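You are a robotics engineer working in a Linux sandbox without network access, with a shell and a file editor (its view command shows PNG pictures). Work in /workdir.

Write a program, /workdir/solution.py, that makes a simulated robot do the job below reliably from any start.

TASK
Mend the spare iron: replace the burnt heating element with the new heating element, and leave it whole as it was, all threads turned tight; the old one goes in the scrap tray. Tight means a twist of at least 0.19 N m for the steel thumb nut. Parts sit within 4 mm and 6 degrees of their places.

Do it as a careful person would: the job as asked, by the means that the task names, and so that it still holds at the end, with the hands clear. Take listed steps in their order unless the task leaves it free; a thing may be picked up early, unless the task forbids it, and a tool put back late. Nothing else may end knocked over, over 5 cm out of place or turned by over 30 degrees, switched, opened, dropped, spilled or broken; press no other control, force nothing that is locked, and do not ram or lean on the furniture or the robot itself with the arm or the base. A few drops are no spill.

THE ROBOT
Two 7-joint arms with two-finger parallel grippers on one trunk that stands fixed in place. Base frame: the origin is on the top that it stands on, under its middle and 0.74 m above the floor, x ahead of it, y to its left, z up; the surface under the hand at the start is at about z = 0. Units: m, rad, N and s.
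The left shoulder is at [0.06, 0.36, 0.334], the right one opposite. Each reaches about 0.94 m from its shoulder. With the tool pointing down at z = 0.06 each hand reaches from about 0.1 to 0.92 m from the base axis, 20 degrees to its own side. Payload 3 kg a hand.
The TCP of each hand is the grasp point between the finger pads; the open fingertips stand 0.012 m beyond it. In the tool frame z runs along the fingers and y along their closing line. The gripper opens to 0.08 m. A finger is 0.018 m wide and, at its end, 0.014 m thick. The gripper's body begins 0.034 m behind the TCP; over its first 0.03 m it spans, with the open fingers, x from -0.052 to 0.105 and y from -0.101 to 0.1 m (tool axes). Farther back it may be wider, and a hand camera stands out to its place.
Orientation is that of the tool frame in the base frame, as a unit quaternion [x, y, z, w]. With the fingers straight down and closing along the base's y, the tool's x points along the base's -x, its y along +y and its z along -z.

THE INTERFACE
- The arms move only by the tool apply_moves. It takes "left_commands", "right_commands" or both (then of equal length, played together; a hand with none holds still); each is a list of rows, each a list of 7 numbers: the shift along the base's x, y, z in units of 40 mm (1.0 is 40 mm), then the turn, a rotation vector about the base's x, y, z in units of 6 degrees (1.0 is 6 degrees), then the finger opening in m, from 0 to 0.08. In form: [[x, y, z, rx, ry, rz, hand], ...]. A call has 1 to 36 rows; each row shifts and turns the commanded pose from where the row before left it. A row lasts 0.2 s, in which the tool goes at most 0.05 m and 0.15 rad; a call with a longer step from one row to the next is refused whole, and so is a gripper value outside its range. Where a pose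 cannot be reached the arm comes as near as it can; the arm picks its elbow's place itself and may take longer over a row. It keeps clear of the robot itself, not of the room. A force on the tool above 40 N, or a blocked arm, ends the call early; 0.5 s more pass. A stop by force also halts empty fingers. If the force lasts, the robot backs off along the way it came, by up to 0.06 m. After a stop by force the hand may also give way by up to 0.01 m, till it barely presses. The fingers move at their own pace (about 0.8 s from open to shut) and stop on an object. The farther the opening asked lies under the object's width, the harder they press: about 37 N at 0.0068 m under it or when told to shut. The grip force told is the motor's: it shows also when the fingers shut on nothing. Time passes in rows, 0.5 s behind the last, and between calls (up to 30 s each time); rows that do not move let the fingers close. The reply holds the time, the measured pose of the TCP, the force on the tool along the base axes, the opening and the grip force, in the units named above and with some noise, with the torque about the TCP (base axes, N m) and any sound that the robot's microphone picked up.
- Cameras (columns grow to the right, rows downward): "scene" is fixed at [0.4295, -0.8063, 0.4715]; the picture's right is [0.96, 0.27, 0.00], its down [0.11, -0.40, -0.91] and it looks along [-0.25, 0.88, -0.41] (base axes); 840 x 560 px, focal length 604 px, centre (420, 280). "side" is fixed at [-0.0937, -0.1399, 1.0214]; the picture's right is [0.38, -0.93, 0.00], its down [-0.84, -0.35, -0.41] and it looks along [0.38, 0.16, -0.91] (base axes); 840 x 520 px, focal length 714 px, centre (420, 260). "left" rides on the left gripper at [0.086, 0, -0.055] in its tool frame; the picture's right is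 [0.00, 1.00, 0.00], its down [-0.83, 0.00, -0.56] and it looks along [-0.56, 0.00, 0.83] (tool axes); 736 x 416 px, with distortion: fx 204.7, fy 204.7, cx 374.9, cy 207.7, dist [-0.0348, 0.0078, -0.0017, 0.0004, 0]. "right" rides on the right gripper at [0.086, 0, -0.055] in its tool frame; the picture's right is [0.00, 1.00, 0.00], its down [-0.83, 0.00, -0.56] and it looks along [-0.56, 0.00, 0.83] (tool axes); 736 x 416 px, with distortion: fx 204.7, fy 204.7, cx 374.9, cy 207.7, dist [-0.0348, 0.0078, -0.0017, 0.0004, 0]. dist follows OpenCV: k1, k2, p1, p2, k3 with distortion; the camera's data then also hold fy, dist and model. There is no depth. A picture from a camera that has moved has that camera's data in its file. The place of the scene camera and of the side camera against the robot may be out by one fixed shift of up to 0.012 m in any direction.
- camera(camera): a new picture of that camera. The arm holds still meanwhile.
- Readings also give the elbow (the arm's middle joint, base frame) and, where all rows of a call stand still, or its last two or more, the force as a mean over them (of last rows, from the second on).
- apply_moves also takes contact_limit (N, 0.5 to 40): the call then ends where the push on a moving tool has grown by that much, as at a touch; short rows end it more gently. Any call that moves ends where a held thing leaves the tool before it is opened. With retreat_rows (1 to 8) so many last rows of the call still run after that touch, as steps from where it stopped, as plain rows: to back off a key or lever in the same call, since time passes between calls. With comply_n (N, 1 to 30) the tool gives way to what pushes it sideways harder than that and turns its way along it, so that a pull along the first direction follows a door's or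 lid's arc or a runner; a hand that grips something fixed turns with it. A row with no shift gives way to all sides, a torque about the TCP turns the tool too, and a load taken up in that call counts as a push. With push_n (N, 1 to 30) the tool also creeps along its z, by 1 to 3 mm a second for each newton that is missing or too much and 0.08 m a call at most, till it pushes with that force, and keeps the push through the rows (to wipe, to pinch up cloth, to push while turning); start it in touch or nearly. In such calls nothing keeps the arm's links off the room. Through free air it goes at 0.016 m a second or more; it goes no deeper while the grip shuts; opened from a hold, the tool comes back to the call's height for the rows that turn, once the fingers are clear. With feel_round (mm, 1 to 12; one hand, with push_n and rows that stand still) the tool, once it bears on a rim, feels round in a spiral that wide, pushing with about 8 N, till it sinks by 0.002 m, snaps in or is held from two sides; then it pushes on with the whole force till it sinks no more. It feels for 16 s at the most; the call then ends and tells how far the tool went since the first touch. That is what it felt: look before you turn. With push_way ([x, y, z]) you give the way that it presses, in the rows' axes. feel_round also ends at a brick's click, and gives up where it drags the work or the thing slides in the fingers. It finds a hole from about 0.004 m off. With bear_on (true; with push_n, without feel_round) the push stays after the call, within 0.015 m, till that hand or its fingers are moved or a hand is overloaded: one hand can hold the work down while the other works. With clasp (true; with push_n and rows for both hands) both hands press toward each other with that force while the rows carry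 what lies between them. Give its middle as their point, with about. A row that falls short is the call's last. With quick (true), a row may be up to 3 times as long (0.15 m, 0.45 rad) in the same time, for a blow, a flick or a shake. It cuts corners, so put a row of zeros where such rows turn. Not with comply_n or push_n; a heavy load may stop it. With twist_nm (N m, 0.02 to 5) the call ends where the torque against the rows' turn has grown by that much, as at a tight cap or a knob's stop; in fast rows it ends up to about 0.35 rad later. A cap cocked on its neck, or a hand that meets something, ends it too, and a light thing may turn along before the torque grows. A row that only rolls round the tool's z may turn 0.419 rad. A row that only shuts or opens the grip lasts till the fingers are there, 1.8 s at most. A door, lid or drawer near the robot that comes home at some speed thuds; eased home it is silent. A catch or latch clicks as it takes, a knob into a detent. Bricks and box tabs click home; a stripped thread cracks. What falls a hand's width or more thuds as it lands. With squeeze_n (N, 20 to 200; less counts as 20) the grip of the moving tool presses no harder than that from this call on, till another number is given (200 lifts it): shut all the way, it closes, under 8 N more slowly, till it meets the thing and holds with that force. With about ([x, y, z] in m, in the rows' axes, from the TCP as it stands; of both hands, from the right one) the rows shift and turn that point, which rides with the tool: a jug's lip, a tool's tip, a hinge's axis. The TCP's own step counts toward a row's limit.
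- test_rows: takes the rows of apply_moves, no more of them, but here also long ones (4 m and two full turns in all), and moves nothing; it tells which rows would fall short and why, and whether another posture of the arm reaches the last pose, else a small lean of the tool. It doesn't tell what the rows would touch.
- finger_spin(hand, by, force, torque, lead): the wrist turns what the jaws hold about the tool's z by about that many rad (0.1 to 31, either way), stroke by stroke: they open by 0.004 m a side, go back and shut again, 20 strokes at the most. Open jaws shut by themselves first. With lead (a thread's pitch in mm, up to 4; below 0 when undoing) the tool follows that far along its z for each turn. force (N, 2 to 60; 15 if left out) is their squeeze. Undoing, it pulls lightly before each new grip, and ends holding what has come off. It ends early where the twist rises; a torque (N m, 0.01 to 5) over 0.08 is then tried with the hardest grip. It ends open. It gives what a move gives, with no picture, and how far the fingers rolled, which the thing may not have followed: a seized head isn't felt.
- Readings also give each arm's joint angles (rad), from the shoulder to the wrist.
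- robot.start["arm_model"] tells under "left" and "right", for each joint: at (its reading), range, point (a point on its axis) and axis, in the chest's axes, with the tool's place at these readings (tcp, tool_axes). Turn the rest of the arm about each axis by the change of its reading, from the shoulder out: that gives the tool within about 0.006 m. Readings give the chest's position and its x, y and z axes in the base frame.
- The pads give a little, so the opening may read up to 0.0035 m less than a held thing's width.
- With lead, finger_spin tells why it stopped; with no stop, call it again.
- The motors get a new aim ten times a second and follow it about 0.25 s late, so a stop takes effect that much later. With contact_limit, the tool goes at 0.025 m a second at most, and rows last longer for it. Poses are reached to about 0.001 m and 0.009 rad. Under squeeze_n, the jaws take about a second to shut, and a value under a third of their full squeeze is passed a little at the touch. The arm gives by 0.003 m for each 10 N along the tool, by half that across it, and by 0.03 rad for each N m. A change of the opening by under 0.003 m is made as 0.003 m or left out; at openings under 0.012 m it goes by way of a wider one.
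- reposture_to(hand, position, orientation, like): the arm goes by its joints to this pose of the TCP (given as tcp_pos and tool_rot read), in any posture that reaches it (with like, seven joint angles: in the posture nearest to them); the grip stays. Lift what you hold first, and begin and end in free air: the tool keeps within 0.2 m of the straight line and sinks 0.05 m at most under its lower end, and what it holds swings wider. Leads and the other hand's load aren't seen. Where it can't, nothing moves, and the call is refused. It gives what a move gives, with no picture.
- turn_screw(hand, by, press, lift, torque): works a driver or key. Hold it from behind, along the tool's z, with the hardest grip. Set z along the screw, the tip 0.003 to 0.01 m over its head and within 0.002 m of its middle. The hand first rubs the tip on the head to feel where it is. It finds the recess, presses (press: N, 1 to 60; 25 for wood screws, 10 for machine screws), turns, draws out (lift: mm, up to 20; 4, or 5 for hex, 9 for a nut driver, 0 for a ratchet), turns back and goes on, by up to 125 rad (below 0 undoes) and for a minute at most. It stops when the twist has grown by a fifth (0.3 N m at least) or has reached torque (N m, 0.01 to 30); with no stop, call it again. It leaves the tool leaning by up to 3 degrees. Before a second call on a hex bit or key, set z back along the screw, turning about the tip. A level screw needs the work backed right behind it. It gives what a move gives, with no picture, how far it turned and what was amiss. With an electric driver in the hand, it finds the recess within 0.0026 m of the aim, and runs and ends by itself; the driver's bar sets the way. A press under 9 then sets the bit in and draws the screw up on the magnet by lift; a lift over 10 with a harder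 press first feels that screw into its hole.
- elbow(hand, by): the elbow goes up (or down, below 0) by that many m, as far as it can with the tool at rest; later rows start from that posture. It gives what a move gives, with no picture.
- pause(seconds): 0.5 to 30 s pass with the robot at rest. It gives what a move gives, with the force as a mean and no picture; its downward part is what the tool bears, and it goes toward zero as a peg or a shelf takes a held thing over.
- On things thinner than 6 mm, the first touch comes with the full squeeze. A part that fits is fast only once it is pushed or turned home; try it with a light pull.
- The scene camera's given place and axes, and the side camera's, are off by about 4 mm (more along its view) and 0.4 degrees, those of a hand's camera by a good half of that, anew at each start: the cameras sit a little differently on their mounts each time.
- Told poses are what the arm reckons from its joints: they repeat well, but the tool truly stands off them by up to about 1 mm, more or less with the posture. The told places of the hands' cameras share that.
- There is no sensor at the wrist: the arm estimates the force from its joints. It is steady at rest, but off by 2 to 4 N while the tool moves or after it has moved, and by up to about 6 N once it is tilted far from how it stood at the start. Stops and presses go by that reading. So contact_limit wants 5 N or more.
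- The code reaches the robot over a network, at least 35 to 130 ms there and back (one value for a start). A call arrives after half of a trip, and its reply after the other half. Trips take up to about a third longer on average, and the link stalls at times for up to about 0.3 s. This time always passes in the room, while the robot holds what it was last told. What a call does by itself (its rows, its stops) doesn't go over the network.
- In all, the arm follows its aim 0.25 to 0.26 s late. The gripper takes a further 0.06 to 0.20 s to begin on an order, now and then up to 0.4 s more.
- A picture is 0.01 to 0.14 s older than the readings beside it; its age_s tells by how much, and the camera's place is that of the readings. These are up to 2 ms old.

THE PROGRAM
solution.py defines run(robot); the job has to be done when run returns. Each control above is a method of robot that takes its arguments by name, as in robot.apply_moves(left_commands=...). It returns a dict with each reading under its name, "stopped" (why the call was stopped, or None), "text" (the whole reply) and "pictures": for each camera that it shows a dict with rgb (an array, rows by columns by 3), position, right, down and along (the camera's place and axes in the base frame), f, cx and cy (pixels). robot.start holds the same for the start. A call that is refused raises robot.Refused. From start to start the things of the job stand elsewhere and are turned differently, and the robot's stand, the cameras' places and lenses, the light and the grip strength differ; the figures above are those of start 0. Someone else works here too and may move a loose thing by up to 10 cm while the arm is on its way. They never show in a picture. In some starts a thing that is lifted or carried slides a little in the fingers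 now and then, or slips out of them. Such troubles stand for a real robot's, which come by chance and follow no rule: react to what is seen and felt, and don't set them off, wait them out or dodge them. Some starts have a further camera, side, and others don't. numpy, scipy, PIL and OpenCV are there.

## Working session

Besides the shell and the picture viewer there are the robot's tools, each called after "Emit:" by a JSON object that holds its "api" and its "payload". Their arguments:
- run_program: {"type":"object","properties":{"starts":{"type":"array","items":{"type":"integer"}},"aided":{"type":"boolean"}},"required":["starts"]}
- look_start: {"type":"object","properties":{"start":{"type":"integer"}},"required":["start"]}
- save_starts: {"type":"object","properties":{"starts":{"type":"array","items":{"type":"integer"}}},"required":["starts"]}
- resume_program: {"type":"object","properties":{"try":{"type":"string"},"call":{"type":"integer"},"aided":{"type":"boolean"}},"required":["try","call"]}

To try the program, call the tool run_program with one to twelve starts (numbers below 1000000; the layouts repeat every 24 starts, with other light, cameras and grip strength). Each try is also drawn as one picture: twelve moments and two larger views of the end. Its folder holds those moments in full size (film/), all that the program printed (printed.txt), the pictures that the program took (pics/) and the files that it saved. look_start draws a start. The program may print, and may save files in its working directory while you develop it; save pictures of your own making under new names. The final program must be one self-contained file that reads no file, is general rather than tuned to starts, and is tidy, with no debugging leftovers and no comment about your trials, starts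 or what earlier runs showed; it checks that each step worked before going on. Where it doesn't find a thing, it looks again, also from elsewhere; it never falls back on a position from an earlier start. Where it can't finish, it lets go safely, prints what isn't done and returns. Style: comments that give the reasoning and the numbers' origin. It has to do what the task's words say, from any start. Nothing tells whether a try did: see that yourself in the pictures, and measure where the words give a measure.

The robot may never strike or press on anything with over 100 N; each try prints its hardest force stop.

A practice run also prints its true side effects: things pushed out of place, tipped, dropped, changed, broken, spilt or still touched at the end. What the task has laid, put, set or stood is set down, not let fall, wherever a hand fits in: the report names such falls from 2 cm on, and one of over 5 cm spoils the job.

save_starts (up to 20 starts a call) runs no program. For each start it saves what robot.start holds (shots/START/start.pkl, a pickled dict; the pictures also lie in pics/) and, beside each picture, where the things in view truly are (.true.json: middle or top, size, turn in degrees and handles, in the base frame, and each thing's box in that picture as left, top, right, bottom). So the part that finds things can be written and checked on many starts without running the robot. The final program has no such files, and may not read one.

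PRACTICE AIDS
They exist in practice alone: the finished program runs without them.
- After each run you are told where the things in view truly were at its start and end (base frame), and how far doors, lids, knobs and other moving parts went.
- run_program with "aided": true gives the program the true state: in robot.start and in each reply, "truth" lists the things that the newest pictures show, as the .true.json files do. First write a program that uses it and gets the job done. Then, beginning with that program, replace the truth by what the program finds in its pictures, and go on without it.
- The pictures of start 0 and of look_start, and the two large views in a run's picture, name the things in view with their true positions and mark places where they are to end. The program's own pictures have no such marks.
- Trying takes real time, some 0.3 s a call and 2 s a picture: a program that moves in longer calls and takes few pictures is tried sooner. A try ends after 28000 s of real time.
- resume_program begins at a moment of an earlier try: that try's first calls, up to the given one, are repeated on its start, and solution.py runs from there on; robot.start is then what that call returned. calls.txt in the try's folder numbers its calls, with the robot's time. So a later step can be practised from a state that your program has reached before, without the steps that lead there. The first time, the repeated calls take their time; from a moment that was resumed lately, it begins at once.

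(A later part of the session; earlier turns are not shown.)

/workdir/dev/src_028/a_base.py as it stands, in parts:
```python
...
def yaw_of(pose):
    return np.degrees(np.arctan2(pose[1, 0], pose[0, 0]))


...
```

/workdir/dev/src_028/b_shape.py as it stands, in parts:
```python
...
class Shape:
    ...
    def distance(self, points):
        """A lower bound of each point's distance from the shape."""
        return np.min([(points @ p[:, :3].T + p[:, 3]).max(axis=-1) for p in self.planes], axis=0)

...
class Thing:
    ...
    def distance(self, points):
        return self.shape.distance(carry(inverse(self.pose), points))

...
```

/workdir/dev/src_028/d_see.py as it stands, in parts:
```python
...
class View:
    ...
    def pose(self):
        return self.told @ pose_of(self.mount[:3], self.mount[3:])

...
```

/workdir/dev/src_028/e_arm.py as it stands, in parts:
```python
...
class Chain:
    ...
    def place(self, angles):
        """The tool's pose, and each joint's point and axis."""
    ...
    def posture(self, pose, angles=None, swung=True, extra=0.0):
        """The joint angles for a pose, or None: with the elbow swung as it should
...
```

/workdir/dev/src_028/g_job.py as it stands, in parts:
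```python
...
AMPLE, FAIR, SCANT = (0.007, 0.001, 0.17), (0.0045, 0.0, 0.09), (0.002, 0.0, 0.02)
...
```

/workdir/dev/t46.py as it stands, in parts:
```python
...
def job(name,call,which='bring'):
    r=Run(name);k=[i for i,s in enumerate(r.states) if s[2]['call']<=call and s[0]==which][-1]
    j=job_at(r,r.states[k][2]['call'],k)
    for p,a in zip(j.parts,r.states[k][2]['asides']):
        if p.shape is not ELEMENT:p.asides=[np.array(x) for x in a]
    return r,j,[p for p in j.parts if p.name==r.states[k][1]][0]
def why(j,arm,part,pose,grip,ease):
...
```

```bash
cd /workdir; sed -n 268,345p src/g_job.py; cat dev/t46.py; cat dev/x4.py; cat dev/build.sh; cat dev/ed.py; cat dev/c.sh
```

```text
                self.patience -= 1
                if self.patience < 0:
                    raise Trouble(f"{astray}, after too many mishaps") from None
                thing = astray.thing
            self.persist(self.recover, thing)

    # -- Planning ------------------------------------------------------------

    def above(self, part, pose):
        """The pose, straight up from this one, from which a part can go sideways."""
        on_iron = np.linalg.norm((carry(pose, part.shape.middle) - self.sole.middle)[:2]) < 0.07
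        rise = max(STUD_TOP + 0.018 - Thing(part.shape, pose).bottom, 0.03) if on_iron else 0.05
        return shift(z=rise) @ pose

    def leaving(self, part, pose):
        """Where the hand goes once it has let go. From under the handle's bar,
        a finger can only come out backwards."""
        return pose @ shift(z=-0.05) if part is self.handle else shift(z=0.04) @ pose

    def workable(self, arm, part, pose, grip, ease):
        """Whether the open hand can go down to a part at a pose, with that much room."""
        room, floor, spare = ease
        low = pose @ grip.pose
        if arm.hand(low, grip.opening).bottom < floor:
            return False
        high = self.above(part, pose) @ grip.pose
        return (all(arm.chain.can_follow([step], spare) for step in (low, high, self.leaving(part, low)))
                and all(clearance(arm.hand(step, grip.opening), self.things(part), room) >= room
                        for step in [low] + between(low, high, stride=0.02)))

    def choose(self, arm, part, start, grip, goals, *eases):
        """The first of the goals to which a part in this grip can be carried."""
        load = Thing(part.shape, inverse(grip.pose))
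        for ease, (base, seat) in itertools.product(eases, goals):
            pose = base.pose @ seat
            if self.workable(arm, part, pose, grip, ease) and route(
                    arm, start, self.above(part, pose) @ grip.pose, self.things(part), grip.width, load):
                return base, seat
        return None

    def asides(self, part, seats=None):
        """The places on the bench where a part can be laid just now."""
        return [(self.bench, seat) for seat in (part.asides if seats is None else seats)
                if clearance(Thing(part.shape, self.bench.pose @ seat), self.things(part)) > 0.003]

    def free_spots(self, part):
        """The five roomiest spots of the parking that lie 5 cm apart, at all yaws."""
        origin, spots = self.bench.pose[:3, 3], []
        room = room_at(self.parking[:, None] + 0.01 * UP, [self.tray, *self.things(part)], origin)
        for spot in self.parking[np.argsort(-room)]:
            if all(np.linalg.norm(spot - other) > 0.05 for other in spots):
                spots.append(spot)
        return [pose_of(spot - origin) @ turn(z=yaw) for spot in spots[:5] for yaw in range(-180, 180, 45)]

    def stopovers(self, part, grip, goals):
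        """Places where a part in this grip can be laid, for a better grip to take it on."""
        base, seat = goals[0]
        better = [(arm, other) for arm in (self.left, self.right) for other in part.grips
                  if self.workable(arm, part, base.pose @ seat, other, SCANT)]

        def useful(seat):
            pose = self.bench.pose @ seat
            return misfit(part, pose) > 0.02 and any(self.workable(arm, part, pose, other, FAIR) for arm, other in better)

        seats = [seat for seat in part.asides if useful(seat)]
        if part.shape is not ELEMENT:
            # A fallen part is stood up in stages, each with a less slanting grip than the last.
            better += [(self.left, other) for other in part.makeshifts if other.slant < grip.slant - 15]
            for tilt in (tilt for tilt in part.tilts if tilt >= 0 and abs(grip.slant - tilt) < 75):
                lying = part.tipped(grip, tilt)
                spots = [spot for spot in self.free_spots(part) if useful(spot @ lying)]
                # Where the hand can't lean all the way, the part's weight does the rest.
                for short in np.sign(grip.slant - tilt) * np.array([0, 8, 12, 16]):
                    seats += [spot @ part.tipped(grip, tilt + short) for spot in spots]
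        return self.asides(part, seats)

    def plan(self, part, goals):
        """An arm and a grip with which a part can be both taken and put."""
import sys,time
sys.path.insert(0,'/workdir/dev')
from rep import *
np.set_printoptions(precision=3,suppress=True,linewidth=200)
def job(name,call,which='bring'):
    r=Run(name);k=[i for i,s in enumerate(r.states) if s[2]['call']<=call and s[0]==which][-1]
    j=job_at(r,r.states[k][2]['call'],k)
    for p,a in zip(j.parts,r.states[k][2]['asides']):
        if p.shape is not ELEMENT:p.asides=[np.array(x) for x in a]
    return r,j,[p for p in j.parts if p.name==r.states[k][1]][0]
def why(j,arm,part,pose,grip,ease):
    room,floor,spare=ease;low=pose@grip.pose
    if arm.hand(low,grip.opening).bottom<floor:return 'floor'
    high=j.above(part,pose)@grip.pose
    for nm,step in (('low',low),('high',high),('leave',j.leaving(part,low))):
        a=arm.chain.posture(step)
        if a is None:return 'noik'
        rm=arm.chain.room(a)-np.repeat([spare,.004],(7,4))
        if rm.min()<0:return ['q1','q2','q3','q4','q5','q6','q7','shelf','mast','shoulder','tall'][rm.argmin()]
    for step in [low]+between(low,high,stride=.02):
        for t in j.things(part):
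            if clearance(arm.hand(step,grip.opening),[t],room)<room:return getattr(t,'name','room')
    if pose is part.pose and not route(arm,READY[arm.side],high,j.things(),grip.opening):return 'route'
    return 'OK'
if __name__=='__main__':
  import collections
  for name,call in (('028_start12',352),('028_start8',254),('028_start12',247),('028_start5',177)):
    r,j,part=job(name,call)
    print(name,part.middle,'axis',part.pose[:3,2],'bench',j.bench.pose[:3,3],'aside',(j.bench.pose@part.asides[0])[:3,3])
    for arm in (j.left,j.right):
        w=[why(j,arm,part,part.pose,g,SCANT) for g in part.grips+part.makeshifts]
        print('  ',arm.side,dict(collections.Counter(w)),[(i,round((part.grips+part.makeshifts)[i].slant)) for i,x in enumerate(w) if x=='OK'])


# ---- practice only: let nuts go in mid-air, to try finding and standing up fallen ones
DROPS = {4: ['rear nut'] * 4 + ['front nut'] * 3,
         8: ['rear nut'] * 4 + ['front nut'] * 3 + ['handle'],
         10: ['rear nut'] * 3 + ['front nut'] * 3 + ['handle'],
         12: ['rear nut'] * 4 + ['front nut'] * 3}
SIGNS = {4: [0.4626, 0.1467, 0.3244], 8: [0.4107, -0.001, 0.2985], 10: [0.4095, 0.0338, 0.3283], 12: [0.3984, 0.0996, 0.405]}
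_put, _mend, _bring = Job.put, Job.mend, Job.bring


def mend(j):
    i = [k for k, v in SIGNS.items() if np.abs(np.subtract(v, j.start['left_tcp_pos'])).max() < 0.002]
    j.drops = list(DROPS[i[0]]) if i else None
    j.rng = np.random.default_rng(100 + i[0] if i else 0)
    if i:
        j.patience = 30
    say(f"drops {j.drops}")
    _mend(j)


def put(j, goals):
    arm = j.arm
    if j.drops and j.drops[0] == arm.part.name and arm.grip in arm.part.grips:
        j.drops.pop(0)
        j.weigh()
        spots = j.free_spots(arm.part)
        for _ in range(30):
            p = (j.bench.pose @ spots[j.rng.integers(16)])[:3, 3]
            lean = j.rng.uniform(25, 50) * j.rng.choice([-1, 1])
            yaw = j.rng.uniform(-120, 30)
            z = j.rng.uniform(0.04, 0.08) if arm.part.shape is NUT else 0.15
            path = j.way_to(shift(p[0], p[1], z) @ turn(z=yaw) @ (turn(x=lean * 0.8) if arm.part.shape is HANDLE else turn(y=lean)) @ DOWN)
            if path:
                break
        arm.follow(path)
        part = arm.forget()
        arm.jaws(0.06)
        say(f"DROPPED {part.name} lean {lean:.0f} from {np.round(part.middle, 3)}")
        raise Astray(part, "is not in the fingers")
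    return _put(j, goals)


def bring(j, part, goals, near):
    try:
        _bring(j, part, goals, near)
    except Astray:
        raise
    if j.drops and part.name == j.drops[0]:
        j.drops = [d for d in j.drops if d != part.name]


Job.put, Job.mend, Job.bring = put, mend, bring
# dev/build.sh final | dev [extra.py]
cd /workdir
cat src/[a-z]_*.py > solution.py
if [ "$1" = dev ]; then cat dev/wrap.py $2 >> solution.py; fi
python3 -m py_compile solution.py && wc -l solution.py
import re
def sub(f,a,b,n=1):
    p='/workdir/src/'+f;s=open(p).read();assert s.count(a)==n,(f,a[:60],s.count(a));open(p,'w').write(s.replace(a,b))
def span(f,a,z,b):
    p='/workdir/src/'+f;s=open(p).read();i=s.index(a);j=s.index(z,i) if z else len(s);open(p,'w').write(s[:i]+b+s[j:])
# dev/c.sh RUN PATTERN : compact filtered log
grep -h -E "$2" /workdir/runs/$1/say.txt | sed -E 's/ p[0-9]+ [0-9]+s//; s/, / /g; s/ +/ /g; s/(rear|front) nut//; s/ yaw -?[0-9.]+//; s/ ERR/ E/; s/found part/fp/; s/ cpu [0-9.]+//; s/([0-9])\.[0-9]([] ])/\1\2/g; s/0\.([0-9][0-9])/.\1/g' | cut -c1-${W:-125}
```

```bash
cd /workdir; cat dev/dry3.py; cat dev/t41.py; cat dev/t45.py; cat dev/rep.py; cat dev/res.py
```

```text
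# dry test of fallen parts: python3 dry3.py nut|handle first last
import dry as D,sys,time,os
from dry import *
D.VERB=bool(os.environ.get('V'))
def case(kind,n,verbose=False):
    rng=np.random.default_rng(n);i=n%24
    R,j=make(i);j.survey()
    aside=[j.cover,j.handle,*j.nuts[::-1]]
    hands=[j.left.hand(p@j.burnt.grips[0].pose) for p in (j.burnt.pose,j.tray.pose@shift(z=.004)@j.burnt.upright)]
    allot_parking(aside,j.parking,j.things(*aside),hands+[j.tray],j.bench.pose[:3,3])
    back=rng.random()<.5
    part=j.handle if kind=='handle' else j.nuts[int(rng.integers(2))]
    for nut in j.nuts:
        if kind=='handle' or part is j.nuts[1]: nut.pose=j.bench.pose@nut.asides[0]
    if back: j.burnt.pose=j.tray.pose@shift(z=.004)@j.burnt.upright;j.new.pose=j.sole.pose
    a,b=carry(j.sole.pose@part.seat,part.shape.middle),carry(j.bench.pose@part.asides[0],part.shape.middle)
    while True:
        p=a+(b-a)*rng.random()+rng.normal(size=3)*.025;t=rng.choice(part.tilts[1:])
        pose=part.laid(pose_of(p)@turn(z=rng.uniform(-180,180))@pose_of(-part.shape.middle),carry(turn(y=t),UP))
        for z in LEVELS[:3]:
            q=carry(inverse(j.tray.pose),p);m=carry(inverse(j.mat.pose),p)
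            if z==(.004 if abs(q[0])<.065 and abs(q[1])<.11 else .008 if abs(m[0])<.077 and abs(m[1])<.13 else 0):break
        part.pose=shift(z=z)@pose
        if clearance(part,j.things(part))>0.0005:break
    p=part.middle.round(3);t0=time.time();j.out.clear()
    goals=[(j.sole,shift(z=THREAD*(kind=='nut'))@part.seat@turn(z=y)) for y in ((0,-90,90,180) if kind=='nut' else (0,))] if back else j.asides(part)
    try: j.bring(part,goals,.004);res='ok'
    except Trouble as e:
        res='FAIL '+str(e)
        if verbose: traceback.print_exc()
    print(n,'back' if back else 'out',p,'z',z,'tilt',t,' '.join(j.out),res,f'cpu {time.time()-t0:.0f} room {(R.worst[7:]*1000).round().astype(int).tolist()}',flush=True)
    return j,part,goals
if __name__=='__main__':
    for n in range(int(sys.argv[2]),int(sys.argv[3])): case(sys.argv[1],n)
# collect nut candidates (true/false) in saved pictures
import sys,random
sys.path.insert(0,'/workdir/dev')
from rep import *
def scene(r,p):
    n=r.pics[p][0]
    k=max([i for i,s in enumerate(r.states) if s[2]['call']<=n],default=0)
    return job_at(r,n,k)
def true_nuts(v): return [t for t in v.truth if t['name']=='steel thumb nut']
if __name__=='__main__':
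  for name in ('027_start8','027_start12','027_start19','027_start13','027_start4','027_start20','027_start2','027_start9','027_start15','027_start16','027_start7','027_start10'):
    r=Run(name);o=[]
    for p in range(1,len(r.pics)):
        n,h,st=r.pics[p]
        ts=[t for t in st.get('truth',[]) if t['name']=='steel thumb nut' and t['centre'][2]<.03]
        if ts and st[h+'_tcp_pos'][2]>.09 and (st[h+'_finger_force']<5):o.append(f"{p}"+''.join(f"({t['tilt']})" for t in ts if t['tilt']))
    print(name,' '.join(o))
  print(ts)
import sys,time
sys.path.insert(0,'/workdir/dev')
from t41 import *
def verify(j,part,views,speck,eye):
    sight=speck-eye
    part.pose=pose_of(speck+sight*part.shape.radius/2/sight[2]-part.shape.middle)
    ways=[way for z in LEVELS for slack in (FLAT,LOOSE) for way in part.lyings(z,slack,sight)]
    fits=[search(views,way,0.012,j.things(*j.nuts),tries=2) for way in ways]
    best=max(fits,key=lambda t:t.match+.03*(t.slack is FLAT))
    per=[]
    for v in views:
        pts,px,nm,look,ln=v.edges(best,j.things(*j.nuts))
        if not len(pts):per.append((0,0));continue
        off,s=v.nearest_edges(px,nm,look,2);w=s**4/(s**4+FAINT**4)*np.exp(-(off/1.2)**2)
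        per.append((np.sum(w*ln)/ln.sum(),v.agreement(best,np.zeros((1,3)),1.0)[0]))
    cls={t:max(f.match for f in fits if abs(tilt_of(f.pose)-t)<15) for t in (0,58,90,180)}
    return f"m {best.match:.2f} seen {best.seen:.0f} z {best.middle[2]*1000:.0f} tilt {tilt_of(best.pose):.0f} per {np.round(per,2).tolist()} cls {np.round(list(cls.values()),2)}"
if __name__=='__main__':
  for name,ps in (('027_start8',(24,26)),('027_start8',(22,23)),('027_start12',(28,29)),('027_start19',(43,45)),('027_start13',(94,95))):
    r=Run(name);vs=[r.view(p) for p in ps];j=scene(r,ps[0]);t=[t for t in true_nuts(vs[1]) if t['centre'][2]<.03 and t['centre'][1]<.2][0]
    eye=vs[0].pose[:3,3];c=np.array(t['centre']);s=c-(c-eye)*c[2]/(c-eye)[2]
    print('TRUE',name,ps,t['tilt'],verify(j,j.nuts[0],vs,s,eye),flush=True)
  for name in ('027_start8','027_start13','027_start15','027_start19'):
    r=Run(name);j=scene(r,12)
    for p in range(2,10):
        vs=[r.view(p),r.view(p+1)]
        for s in vs[0].specks(vs[0].tool[:3,3],j.things(j.mat)):
            x,y,_=s-j.bench.pose[:3,3]
            if BENCH_X[0] < x < BENCH_X[1] and BENCH_Y[0] < y < BENCH_Y[1] and FEET.distance(s) > 0.05 and all(v.project(s)[0]>0 and np.linalg.norm(v.pose[:3,3]-s)<.36 for v in vs):
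                print('false',name,p,f'({x:.2f},{y:.2f})',verify(j,j.nuts[0],vs,s,vs[0].pose[:3,3]),flush=True)
import sys,glob,pickle
sys.path.insert(0,'/workdir/dev')
from lib import *
from PIL import Image
class Run:
    def __init__(s,name):
        s.d=sorted(glob.glob(f'/workdir/runs/{name}*'))[0] if 'start' not in name else f'/workdir/runs/{name}'
        s.start,s.log,s.states=pickle.load(open(s.d+'/log.pkl','rb'))
        files=[f for f in sorted(glob.glob(s.d+'/pics/*.png'),key=lambda f:int(f.split('/')[-1].split('_')[0])) if not f.split('/')[-1].startswith('000')]
        s.pics=[None];st=dict(s.start);s.reads=[]
        for n,(name,k,r) in enumerate(s.log):
            st={**st,**r};s.reads.append(st)
            if r.get('pictures'): s.pics.append((n+1,k['camera'],st))
        s.files=[None]+files[len(files)-(len(s.pics)-1):] if len(files)>=len(s.pics)-1 else None
    def mount(s,h='left'): return np.array(s.states[-1][2]['mounts'][h=='right'][0]) if s.states else np.zeros(6)
    def view(s,p):
        n,h,st=s.pics[p];c=dict(st['pictures'][h]);c['rgb']=np.array(Image.open(s.files[p]).convert('RGB'))
        tool=pose_of(st[h+'_tcp_pos'],Rotation.from_quat(st[h+'_tool_rot']).as_rotvec())
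        v=View(c,s.mount(h),Thing(hand_shape(round(1000*st[h+'_gripper_width']),True),tool));v.rgb=c['rgb'];v.tool=tool;v.truth=st.get('truth',[]);v.st=st;return v
def full(v,ths=(),tag='',sc=1): 
    if ths: return draw(v,ths,sc=sc,crop=(0,0,736,416),tag=tag)
    im=v.rgb[:,:,::-1].copy();cv2.putText(im,str(tag),(3,14),0,.5,(0,255,255));return im
exec(open('/workdir/src/g_job.py').read(),globals())
def job_at(r,call,state=-1):
    class Rb: start={**r.start,**{k:v for k,v in r.reads[call-1].items() if k!='pictures'}}
    j=Job(Rb);s=r.states[state][2]
    for t,p in zip((j.bench,j.mat,j.sole,j.tray,j.leaflet,*j.parts),s['poses']): t.pose=None if p is None else np.array(p)
    for a,m in zip((j.left,j.right),s['mounts']): a.mount[:]=m[0];a.calibrated=m[1];a.opening=m[2]
    j.arm=j.left
    return j
# python3 dev/res.py RUN CALL extra.py : dev build that restores the job's state as last saved before CALL, then runs go(job) of extra.py
import sys,pickle,subprocess
run,call,extra=sys.argv[1],int(sys.argv[2]),sys.argv[3]
start,log,states=pickle.load(open(f'/workdir/runs/{run}/log.pkl','rb'))
s=[x for x in states if x[2]['call']<=call][-1][2]
st={k:v for k,v in start.items() if k not in('pictures','truth','text')}
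for _,_,r in log[:call]: st.update({k:v for k,v in r.items() if k not in('pictures','truth','text')})
src=f'''
BASE_START = {st!r}
BASE_STATE = {s!r}
_init = Job.__init__


def _resumed(self, robot):
    robot.start = {{**BASE_START, **robot.start}}
    _init(self, robot)
    for t, p in zip((self.bench, self.mat, self.sole, self.tray, self.leaflet, *self.parts), BASE_STATE['poses']):
        t.pose = None if p is None else np.array(p)
    for a, m in zip((self.left, self.right), BASE_STATE['mounts']):
        a.mount[:], a.calibrated, a.opening = m
    for part, asides in zip(self.parts, BASE_STATE.get('asides', ())):
        if len(asides) == 1:
            part.asides = [np.array(p) for p in asides]
    self.arm = self.left


Job.__init__ = _resumed
''' + open(extra).read() + '\nJob.mend = go\n'
open('/tmp/extra.py','w').write(src)
subprocess.run(['sh','/workdir/dev/build.sh','dev','/tmp/extra.py'])
```

```bash
cd /workdir/dev; export OMP_NUM_THREADS=1; cat > t47.py <<'E'
from t46 import *
import collections
for name,call in (('028_start12',352),('028_start8',254),('028_start12',247),('028_start5',177),('028_start4',170)):
    r,j,part=job(name,call)
    print(name,part.middle,'axis',part.pose[:3,2],'bench',j.bench.pose[:3,3],'leaflet',j.leaflet.pose[:3,3],yaw_of(j.leaflet.pose),'tray',j.tray.pose[:3,3],yaw_of(j.tray.pose))
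    arm=j.left
    for g in (part.grips+part.makeshifts):
        w=why(j,arm,part,part.pose,g,SCANT)
        if w=='tall':
            a=arm.chain.posture(part.pose@g.pose);_,pts,ax=arm.chain.place(a)
            fore=pts[4]+np.linspace(0,.31,8)[:2,None]*ax[4]*arm.chain.side
            P=np.vstack([fore,pts[4]+np.outer((-.08,.08),ax[5])])
            print('   slant',round(g.slant),'wall',j.bench.distance(P),'leaf',j.leaflet.distance(P))
E
python3 t47.py 2>&1 | cut -c1-170 | awk '{c[$1]++; if ($1!="slant" || n++<8) print; if ($1!="slant") n=0}'
```

```text
028_start12 [0.565 0.234 0.008] axis [ 0. -0.  1.] bench [ 0.237 -0.049  0.   ] leaflet [ 0.501 -0.139  0.   ] 2.349785764401273 tray [0.326 0.27  0.   ] -11.092832952154
   slant 0 wall [0.157 0.183 0.116 0.198] leaf [0.118 0.104 0.048 0.189]
   slant 0 wall [0.157 0.183 0.116 0.198] leaf [0.118 0.104 0.048 0.189]
   slant 0 wall [0.157 0.183 0.116 0.198] leaf [0.118 0.104 0.048 0.189]
   slant 0 wall [0.157 0.183 0.116 0.198] leaf [0.118 0.104 0.048 0.189]
   slant 0 wall [0.157 0.183 0.116 0.198] leaf [0.118 0.104 0.048 0.189]
   slant 0 wall [0.157 0.183 0.116 0.198] leaf [0.118 0.104 0.048 0.189]
   slant 0 wall [0.157 0.183 0.116 0.198] leaf [0.118 0.104 0.048 0.189]
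   slant 0 wall [0.157 0.183 0.116 0.198] leaf [0.118 0.104 0.048 0.189]
028_start8 [0.513 0.245 0.013] axis [-0.949 -0.316 -0.   ] bench [ 0.238 -0.1    0.   ] leaflet [ 0.502 -0.112  0.   ] -0.2712353831826196 tray [0.271 0.198 0.   ] 11.070
   slant 90 wall [0.207 0.231 0.162 0.253] leaf [0.097 0.125 0.048 0.162]
   slant 90 wall [0.207 0.231 0.162 0.253] leaf [0.097 0.125 0.048 0.162]
   slant 90 wall [0.207 0.231 0.162 0.253] leaf [0.097 0.125 0.048 0.162]
   slant 90 wall [0.207 0.231 0.162 0.253] leaf [0.097 0.125 0.048 0.162]
   slant 90 wall [0.207 0.231 0.162 0.253] leaf [0.097 0.125 0.048 0.162]
   slant 90 wall [0.207 0.231 0.162 0.253] leaf [0.097 0.125 0.048 0.162]
   slant 90 wall [0.207 0.231 0.162 0.253] leaf [0.097 0.125 0.048 0.162]
   slant 90 wall [0.207 0.231 0.162 0.253] leaf [0.097 0.125 0.048 0.162]
028_start12 [0.585 0.383 0.013] axis [ 0.936  0.352 -0.   ] bench [ 0.237 -0.049  0.   ] leaflet [ 0.501 -0.139  0.   ] 2.349785764401273 tray [0.326 0.27  0.   ] -11.092
   slant 40 wall [-0.042 -0.017 -0.004 -0.011] leaf [0.326 0.306 0.255 0.396]
   slant 62 wall [ 0.026  0.053 -0.021  0.073] leaf [0.292 0.269 0.227 0.358]
   slant 62 wall [ 0.026  0.053 -0.021  0.073] leaf [0.292 0.269 0.227 0.358]
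   slant 62 wall [ 0.028  0.055 -0.019  0.075] leaf [0.291 0.268 0.226 0.357]
   slant 62 wall [ 0.028  0.055 -0.019  0.075] leaf [0.292 0.269 0.226 0.357]
   slant 90 wall [0.121 0.143 0.061 0.181] leaf [0.245 0.221 0.19  0.3  ]
   slant 90 wall [0.121 0.143 0.061 0.181] leaf [0.245 0.221 0.19  0.3  ]
   slant 90 wall [0.121 0.143 0.061 0.181] leaf [0.245 0.221 0.19  0.3  ]
028_start5 [0.69  0.25  0.013] axis [ 0.386 -0.923  0.   ] bench [ 0.336 -0.098  0.   ] leaflet [ 0.598 -0.07  -0.   ] 0.9661207478642304 tray [ 0.398  0.18  -0.   ] 5.46
   slant 40 wall [0.069 0.106 0.1   0.038] leaf [ 0.013 -0.004 -0.025  0.052]
   slant 62 wall [0.103 0.138 0.112 0.093] leaf [ 0.017  0.031 -0.014  0.089]
   slant 62 wall [0.103 0.138 0.112 0.093] leaf [ 0.017  0.031 -0.014  0.089]
   slant 62 wall [0.104 0.138 0.112 0.095] leaf [ 0.019  0.032 -0.014  0.091]
   slant 62 wall [0.104 0.138 0.113 0.095] leaf [ 0.019  0.032 -0.014  0.091]
   slant 90 wall [0.137 0.169 0.104 0.171] leaf [0.074 0.061 0.    0.147]
   slant 90 wall [0.137 0.169 0.104 0.171] leaf [0.074 0.061 0.    0.147]
   slant 90 wall [0.137 0.169 0.104 0.171] leaf [0.074 0.061 0.    0.147]
028_start4 [0.394 0.442 0.011] axis [0.838 0.542 0.069] bench [ 0.236 -0.05   0.   ] leaflet [0.513 0.011 0.   ] 4.868576472433094 tray [0.265 0.224 0.   ] 4.900014969302
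```

```bash
cd /workdir; cat dev/wrap.py | head -150; tail -22 runs/028_start4/say.txt | cut -c1-200; echo; tail -14 runs/028_start8/say.txt | cut -c1-200
```

```text
# ======================= development wrapper ===============================
import pickle, time, sys, traceback
NAMES = {'rear nut': 'steel thumb nut', 'front nut': 'steel thumb nut', 'handle': 'iron handle', 'cover': 'iron cover',
         'burnt element': 'burnt heating element', 'new element': 'heating element', 'sole': 'spare iron sole',
         'mat': 'repair mat', 'scrap tray': 'scrap tray', 'leaflet': 'spare iron leaflet'}
STD = ('hardest', 'stops so', 't:', 'left_', 'right_', 'chest', 'left joints', 'right joints', 'truth', 'taken', 'stopped')


class Logged:
    def __init__(s, robot, keep=True):
        s.r, s.start, s.Refused, s.log, s.truth, s.t, s.keep = robot, robot.start, robot.Refused, [], [], 0, keep
        s.pics = 0

    def __getattr__(s, name):
        def call(**k):
            r = getattr(s.r, name)(**k)
            c = {a: b for a, b in r.items() if a != 'pictures'}
            if r.get('pictures'):
                c['pictures'] = {h: {a: b for a, b in p.items() if a != 'rgb'} for h, p in r['pictures'].items()}
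                s.pics += 1
            s.log.append((name, k, c))
            s.truth = r.get('truth', s.truth) if r.get('pictures') else s.truth
            s.t = r.get('t', s.t)
            ex = [l for l in r['text'].split('\n') if l and not l.startswith(STD)]
            if r['stopped'] or ex or name not in ('apply_moves', 'camera'):
                h = k.get('hand') or ('left' if 'left_commands' in k else 'right')
                say(f"   {name} {({a: (np.round(b, 3).tolist() if a in ('by', 'position') else b) for a, b in k.items() if 'commands' not in a and a not in ('like', 'orientation')})} p={r.get(h + '_tcp_pos')} F={r.get(h + '_contact_force')} w={r.get(h + '_gripper_width')} STOP={(r['stopped'] or '')[:70]} {' | '.join(ex)[:200]}")
            return r
        return call

    def save(s):
        if s.keep:
            pickle.dump((s.start, s.log, STATES), open('log.pkl', 'wb'))


ROBOT = JOB = None
STATES = []
CPU0 = time.process_time()


def say(text):
    text = f"[{len(ROBOT.log)} p{ROBOT.pics} {ROBOT.t:.0f}s] {text}"
    if ROBOT.keep:
        open('say.txt', 'a').write(text + '\n')
    if 'END' in text or not ROBOT.keep:
        print(text[:170], flush=True)


def vs_truth(part, pose=None):
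    pose = part.pose if pose is None else pose
    mid = carry(pose, part.shape.middle)
    c = [t for t in ROBOT.truth if t['name'] == NAMES.get(part.name)]
    text = f"at {np.round(mid * 1000, 1).tolist()} yaw {yaw_of(pose):.1f} tilt {tilt_of(pose):.1f}"
    if c:
        t = min(c, key=lambda t: np.linalg.norm(t['centre'] - mid))
        text += f" ERR {np.round((mid - t['centre']) * 1000, 1).tolist()}"
        if part.shape is not NUT:
            text += f" {(yaw_of(pose) - t['yaw'] - 90 + 180) % 360 - 180:.1f}"
        text += f" Ttilt {t['tilt']}" if t['tilt'] else ''
    return text


def state():
    j = JOB
    return dict(call=len(ROBOT.log), mounts=[(a.mount.tolist(), a.calibrated, a.opening) for a in (j.left, j.right)],
                asides=[[p.tolist() for p in t.asides[:2]] for t in j.parts],
                poses=[None if t.pose is None else t.pose.tolist() for t in (j.bench, j.mat, j.sole, j.tray, j.leaflet, *j.parts)])


def hook(owner, name, before=None, after=None):
    get = owner.get if isinstance(owner, dict) else lambda n: getattr(owner, n, None)
    plain = get(name)
    if plain is None:
        return

    def wrapped(*a, **k):
        if before:
            before(*a, **k)
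        t0 = time.process_time()
        try:
            out = plain(*a, **k)
        except Trouble as e:
            if not getattr(e, 'told', 0):
                e.told = 1
                say(f"!! {name}: {type(e).__name__} {e}")
            raise
        if after:
            after(out, time.process_time() - t0, *a, **k)
        return out
    if isinstance(owner, dict):
        owner[name] = wrapped
    else:
        setattr(owner, name, wrapped)


FITS = []
G = globals()
hook(G, 'fit', after=lambda o, dt, v, th, *a, **k: FITS.append((v, [(t.shape, t.pose, t.match, t.seen) for t in th])) or FITS.__delitem__(slice(0, -20)))
hook(G, 'search', after=lambda o, dt, v, g, span, *a, **k: (span > 0.012) and say(f"   search span {span} n {len(g)} cpu {dt:.1f} match {o.match:.2f} seen {o.seen:.0f} at {np.round(o.middle * 1000).tolist()} yaw {yaw_of(o.pose):.0f} tilt {tilt_of(o.pose):.0f}"))
hook(Job, 'put', before=lambda j, *a: ROBOT.save())
hook(Job, 'find', after=lambda o, dt, j, t, *a, **k: say(f"found {t.name} {vs_truth(t)}"))


SEARCHES = []
hook(G, 'search', after=lambda o, dt, v, g, span, *a, **k: span == 0.012 and SEARCHES.append((len(v), o)))


def classes():
    out = ' '.join(f"{t}:{max([o.match for n, o in SEARCHES if abs(tilt_of(o.pose) - t) < 15], default=0):.2f}" for t in (0, 58, 90, 180))
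    SEARCHES.clear()
    return out


_glimpses = Job.glimpses


def glimpses(j, nut):
    for view in _glimpses(j, nut):
        SEARCHES.clear()
        say(f"   speck {vs_truth(nut)}")
        yield view
        say(f"   rejected {classes()}")


Job.glimpses = glimpses
hook(Job, 'find_part', after=lambda o, dt, j, t, *a, **k: say(f"found part {t.name} {classes()} {vs_truth(t)}"))
hook(Job, 'tighten', after=lambda o, dt, j, t: say(f"tightened {t.name} {o} rise {j.rise(t) * 1000:.1f}"))


def last_single():
    for v, th in FITS[::-1]:
        if len(v) == 1:
            return f"m {th[0][2]:.2f} s {th[0][3]:.0f}"


hook(Job, 'track', after=lambda o, dt, j, t, v, *a, **k: say(f"  track {t.name} n{len(v)} {last_single()} {vs_truth(t)}"))
CLIMBS = []
hook(G, 'climb', after=lambda o, dt, *a: CLIMBS.append(o))
hook(Job, 'weigh', before=lambda j: CLIMBS.clear(), after=lambda o, dt, j, *a, **k: j.arm.part and say(f"  weigh {j.arm.part.name} {'SLID ' if j.arm.load in CLIMBS else ''}m {j.arm.load.match:.2f} c {'/'.join(f'{c.match:.2f}' for c in CLIMBS)} s {j.arm.load.seen:.0f} w {j.arm.read('gripper_width')} slid {slid(j.arm)} {vs_truth(j.arm.part)}"))


def slid(arm):
    d = arm.load.pose @ arm.grip.pose
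    return f"{np.round(d[:3, 3] * 1000, 1).tolist()} {np.round(np.degrees(rotvec_of(d)), 1).tolist()}"


hook(Job, 'calibrate', after=lambda o, dt, j: say(f"calibrated {j.arm.side} {np.round(j.arm.mount[:3] * 1000, 1)} {np.round(np.degrees(j.arm.mount[3:]), 2)} " + ' '.join(f"{t.name} {t.match:.2f}" for t in (j.mat, j.sole, *j.parts)) + ' mat ' + vs_truth(j.mat) + ' sole ' + vs_truth(j.sole)))
hook(Job, 'plan', after=lambda o, dt, j, part, *a, **k: say(f"plan {part.name} cpu {dt:.1f} {o[0].side} grip {[i for i, g in enumerate(part.grips + part.makeshifts) if g is o[1]]}"))
[159 p32 561s]    apply_moves {'squeeze_n': 200} p=[0.4044, 0.445, 0.0652] F=[0.8, 2.1, -1.5] w=0.0358 STOP= head pan, tilt: [0.075, 1.11]
[160 p32 565s]    apply_moves {} p=[0.399, 0.446, 0.0682] F=[-1.5, 1.3, -1.4] w=0.0358 STOP= head pan, tilt: [0.075, 1.11]
[161 p33 565s]   track rear nut n1 m 0.59 s 205 at [392.8, 443.4, 11.3] yaw -153.3 tilt 86.0 ERR [-4.2, -1.6, -0.7] Ttilt 90
[162 p33 566s]    apply_moves {} p=[0.397, 0.4455, 0.0486] F=[0.3, 0.7, -1.8] w=0.0358 STOP= head pan, tilt: [0.075, 1.11]
[163 p33 568s]    apply_moves {'contact_limit': 6} p=[0.3975, 0.4467, 0.0172] F=[-0.1, 2.1, -1.7] w=0.0358 STOP= head pan, tilt: [0.075, 1.11]
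[164 p34 568s]   track rear nut n2 m 0.48 s 324 at [393.6, 443.4, 11.3] yaw -153.3 tilt 86.0 ERR [-3.4, -1.6, -0.7] Ttilt 90
[165 p34 570s]    apply_moves {} p=[0.3974, 0.4466, 0.0172] F=[1.7, 1.8, -1.7] w=0.0358 STOP= head pan, tilt: [0.075, 1.11]
[166 p34 572s]    apply_moves {'squeeze_n': 200} p=[0.3974, 0.4466, 0.0172] F=[1.5, 1.8, -1.9] w=0.0254 STOP= head pan, tilt: [0.075, 1.11]
[167 p34 574s]    apply_moves {} p=[0.3977, 0.4463, 0.0675] F=[-0.5, 0.1, -2.9] w=0.0254 STOP= head pan, tilt: [0.075, 1.11]
[168 p35 574s]    search span 0.02 n 57 cpu 0.2 match 0.48 seen 417 at [8.0, 0.0, 2.0] yaw -179 tilt 87
[168 p35 574s]   weigh rear nut m 0.44 c 0.49/0.48 s 316 w 0.0254 slid [-1.6, 0.3, -0.8] [-0.0, 0.0, 0.9] at [394.5, 444.6, 61.1] yaw -156.7 tilt 86.0 ERR [-2.5, -0.4, -1.9] Ttilt 90
[169 p35 580s]    apply_moves {} p=[0.4303, 0.4147, 0.0698] F=[-0.4, 3.1, -1.1] w=0.0254 STOP= head pan, tilt: [0.075, 1.11]
[170 p36 580s]    search span 0.02 n 57 cpu 0.2 match 0.61 seen 296 at [-7.0, 0.0, -2.0] yaw 1 tilt 155
[170 p36 580s]   weigh rear nut SLID m 0.65 c 0.58/0.65 s 308 w 0.0254 slid [-2.1, 0.2, -10.5] [1.6, -36.5, 2.8] at [435.3, 414.7, 72.8] yaw 176.8 tilt 21.2 ERR [3.3, 0.7, 7.8] Ttilt 118
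[170 p36 580s] !! put: Trouble the rear nut can't be set down as it sits in the fingers
[170 p36 580s] == let_go  cpu 45
[170 p36 580s] !! put: Trouble the rear nut can't be set down as it sits in the fingers
[171 p36 586s]    apply_moves {'contact_limit': 6} p=[0.4302, 0.4148, 0.0196] F=[-0.4, 0.5, -0.7] w=0.0252 STOP=stopped in row 12 (left hand): the force on the tool changed by as muc head pan, tilt: [
[172 p36 588s]    apply_moves {'squeeze_n': 200} p=[0.4302, 0.4148, 0.0196] F=[-0.4, 0.9, -1.2] w=0.0432 STOP= head pan, tilt: [0.075, 1.11]
[173 p36 593s]    apply_moves {'contact_limit': 6} p=[0.4299, 0.4147, 0.1376] F=[0.2, 0.0, -0.5] w=0.0432 STOP= head pan, tilt: [0.075, 1.11]
[174 p36 597s]    apply_moves {'contact_limit': 6} p=[0.4301, 0.4148, 0.1996] F=[0.8, 1.2, -1.8] w=0.0432 STOP= head pan, tilt: [0.075, 1.11]
[174 p36 597s] END cpu 46 real 1034

[525 p158 1636s] == recover rear nut cpu 353
[528 p159 1643s]    speck at [478.1, 314.6, 7.3] yaw 0.0 tilt 0.0 ERR [-0.9, -1.4, -4.7] Ttilt 90
[532 p161 1651s] found part rear nut 0:0.48 58:0.46 90:0.51 180:0.46 at [477.9, 314.4, 12.8] yaw -168.7 tilt 90.0 ERR [-1.1, -1.6, 0.8] Ttilt 90
[532 p161 1651s] == bring rear nut cpu 362
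[532 p161 1651s] plan rear nut cpu 0.9 left grip [71]
[535 p162 1664s]   track rear nut n1 m 0.44 s 238 at [477.8, 313.3, 12.8] yaw -174.2 tilt 90.0 ERR [-1.2, -2.7, 0.8] Ttilt 90
[538 p163 1668s]   track rear nut n2 m 0.40 s 374 at [478.2, 312.9, 12.8] yaw 1.7 tilt 90.0 ERR [-0.8, -3.1, 0.8] Ttilt 90
[542 p164 1672s]    search span 0.02 n 57 cpu 0.2 match 0.57 seen 176 at [-15.0, -0.0, 19.0] yaw 1 tilt 130
[542 p164 1672s]   weigh rear nut SLID m 0.61 c 0.52/0.61 s 171 w 0.0166 slid [-10.4, -0.8, 14.1] [1.4, -40.0, 1.2] at [493.0, 310.5, 50.6] yaw 175.2 tilt 49.8 ERR [15.0, -1.5, -11.4] Ttilt 90
[542 p164 1672s] !! put: Trouble the rear nut can't be set down as it sits in the fingers
[542 p164 1672s] == let_go  cpu 366
[542 p164 1672s] !! put: Trouble the rear nut can't be set down as it sits in the fingers
[543 p164 1679s]    apply_moves {'contact_limit': 6} p=[0.4779, 0.3119, 0.0201] F=[0.1, 2.1, -1.3] w=0.0166 STOP=stopped in row 13 (left hand): the force on the tool changed by as muc 
[546 p164 1690s] END cpu 367 real 2553
```

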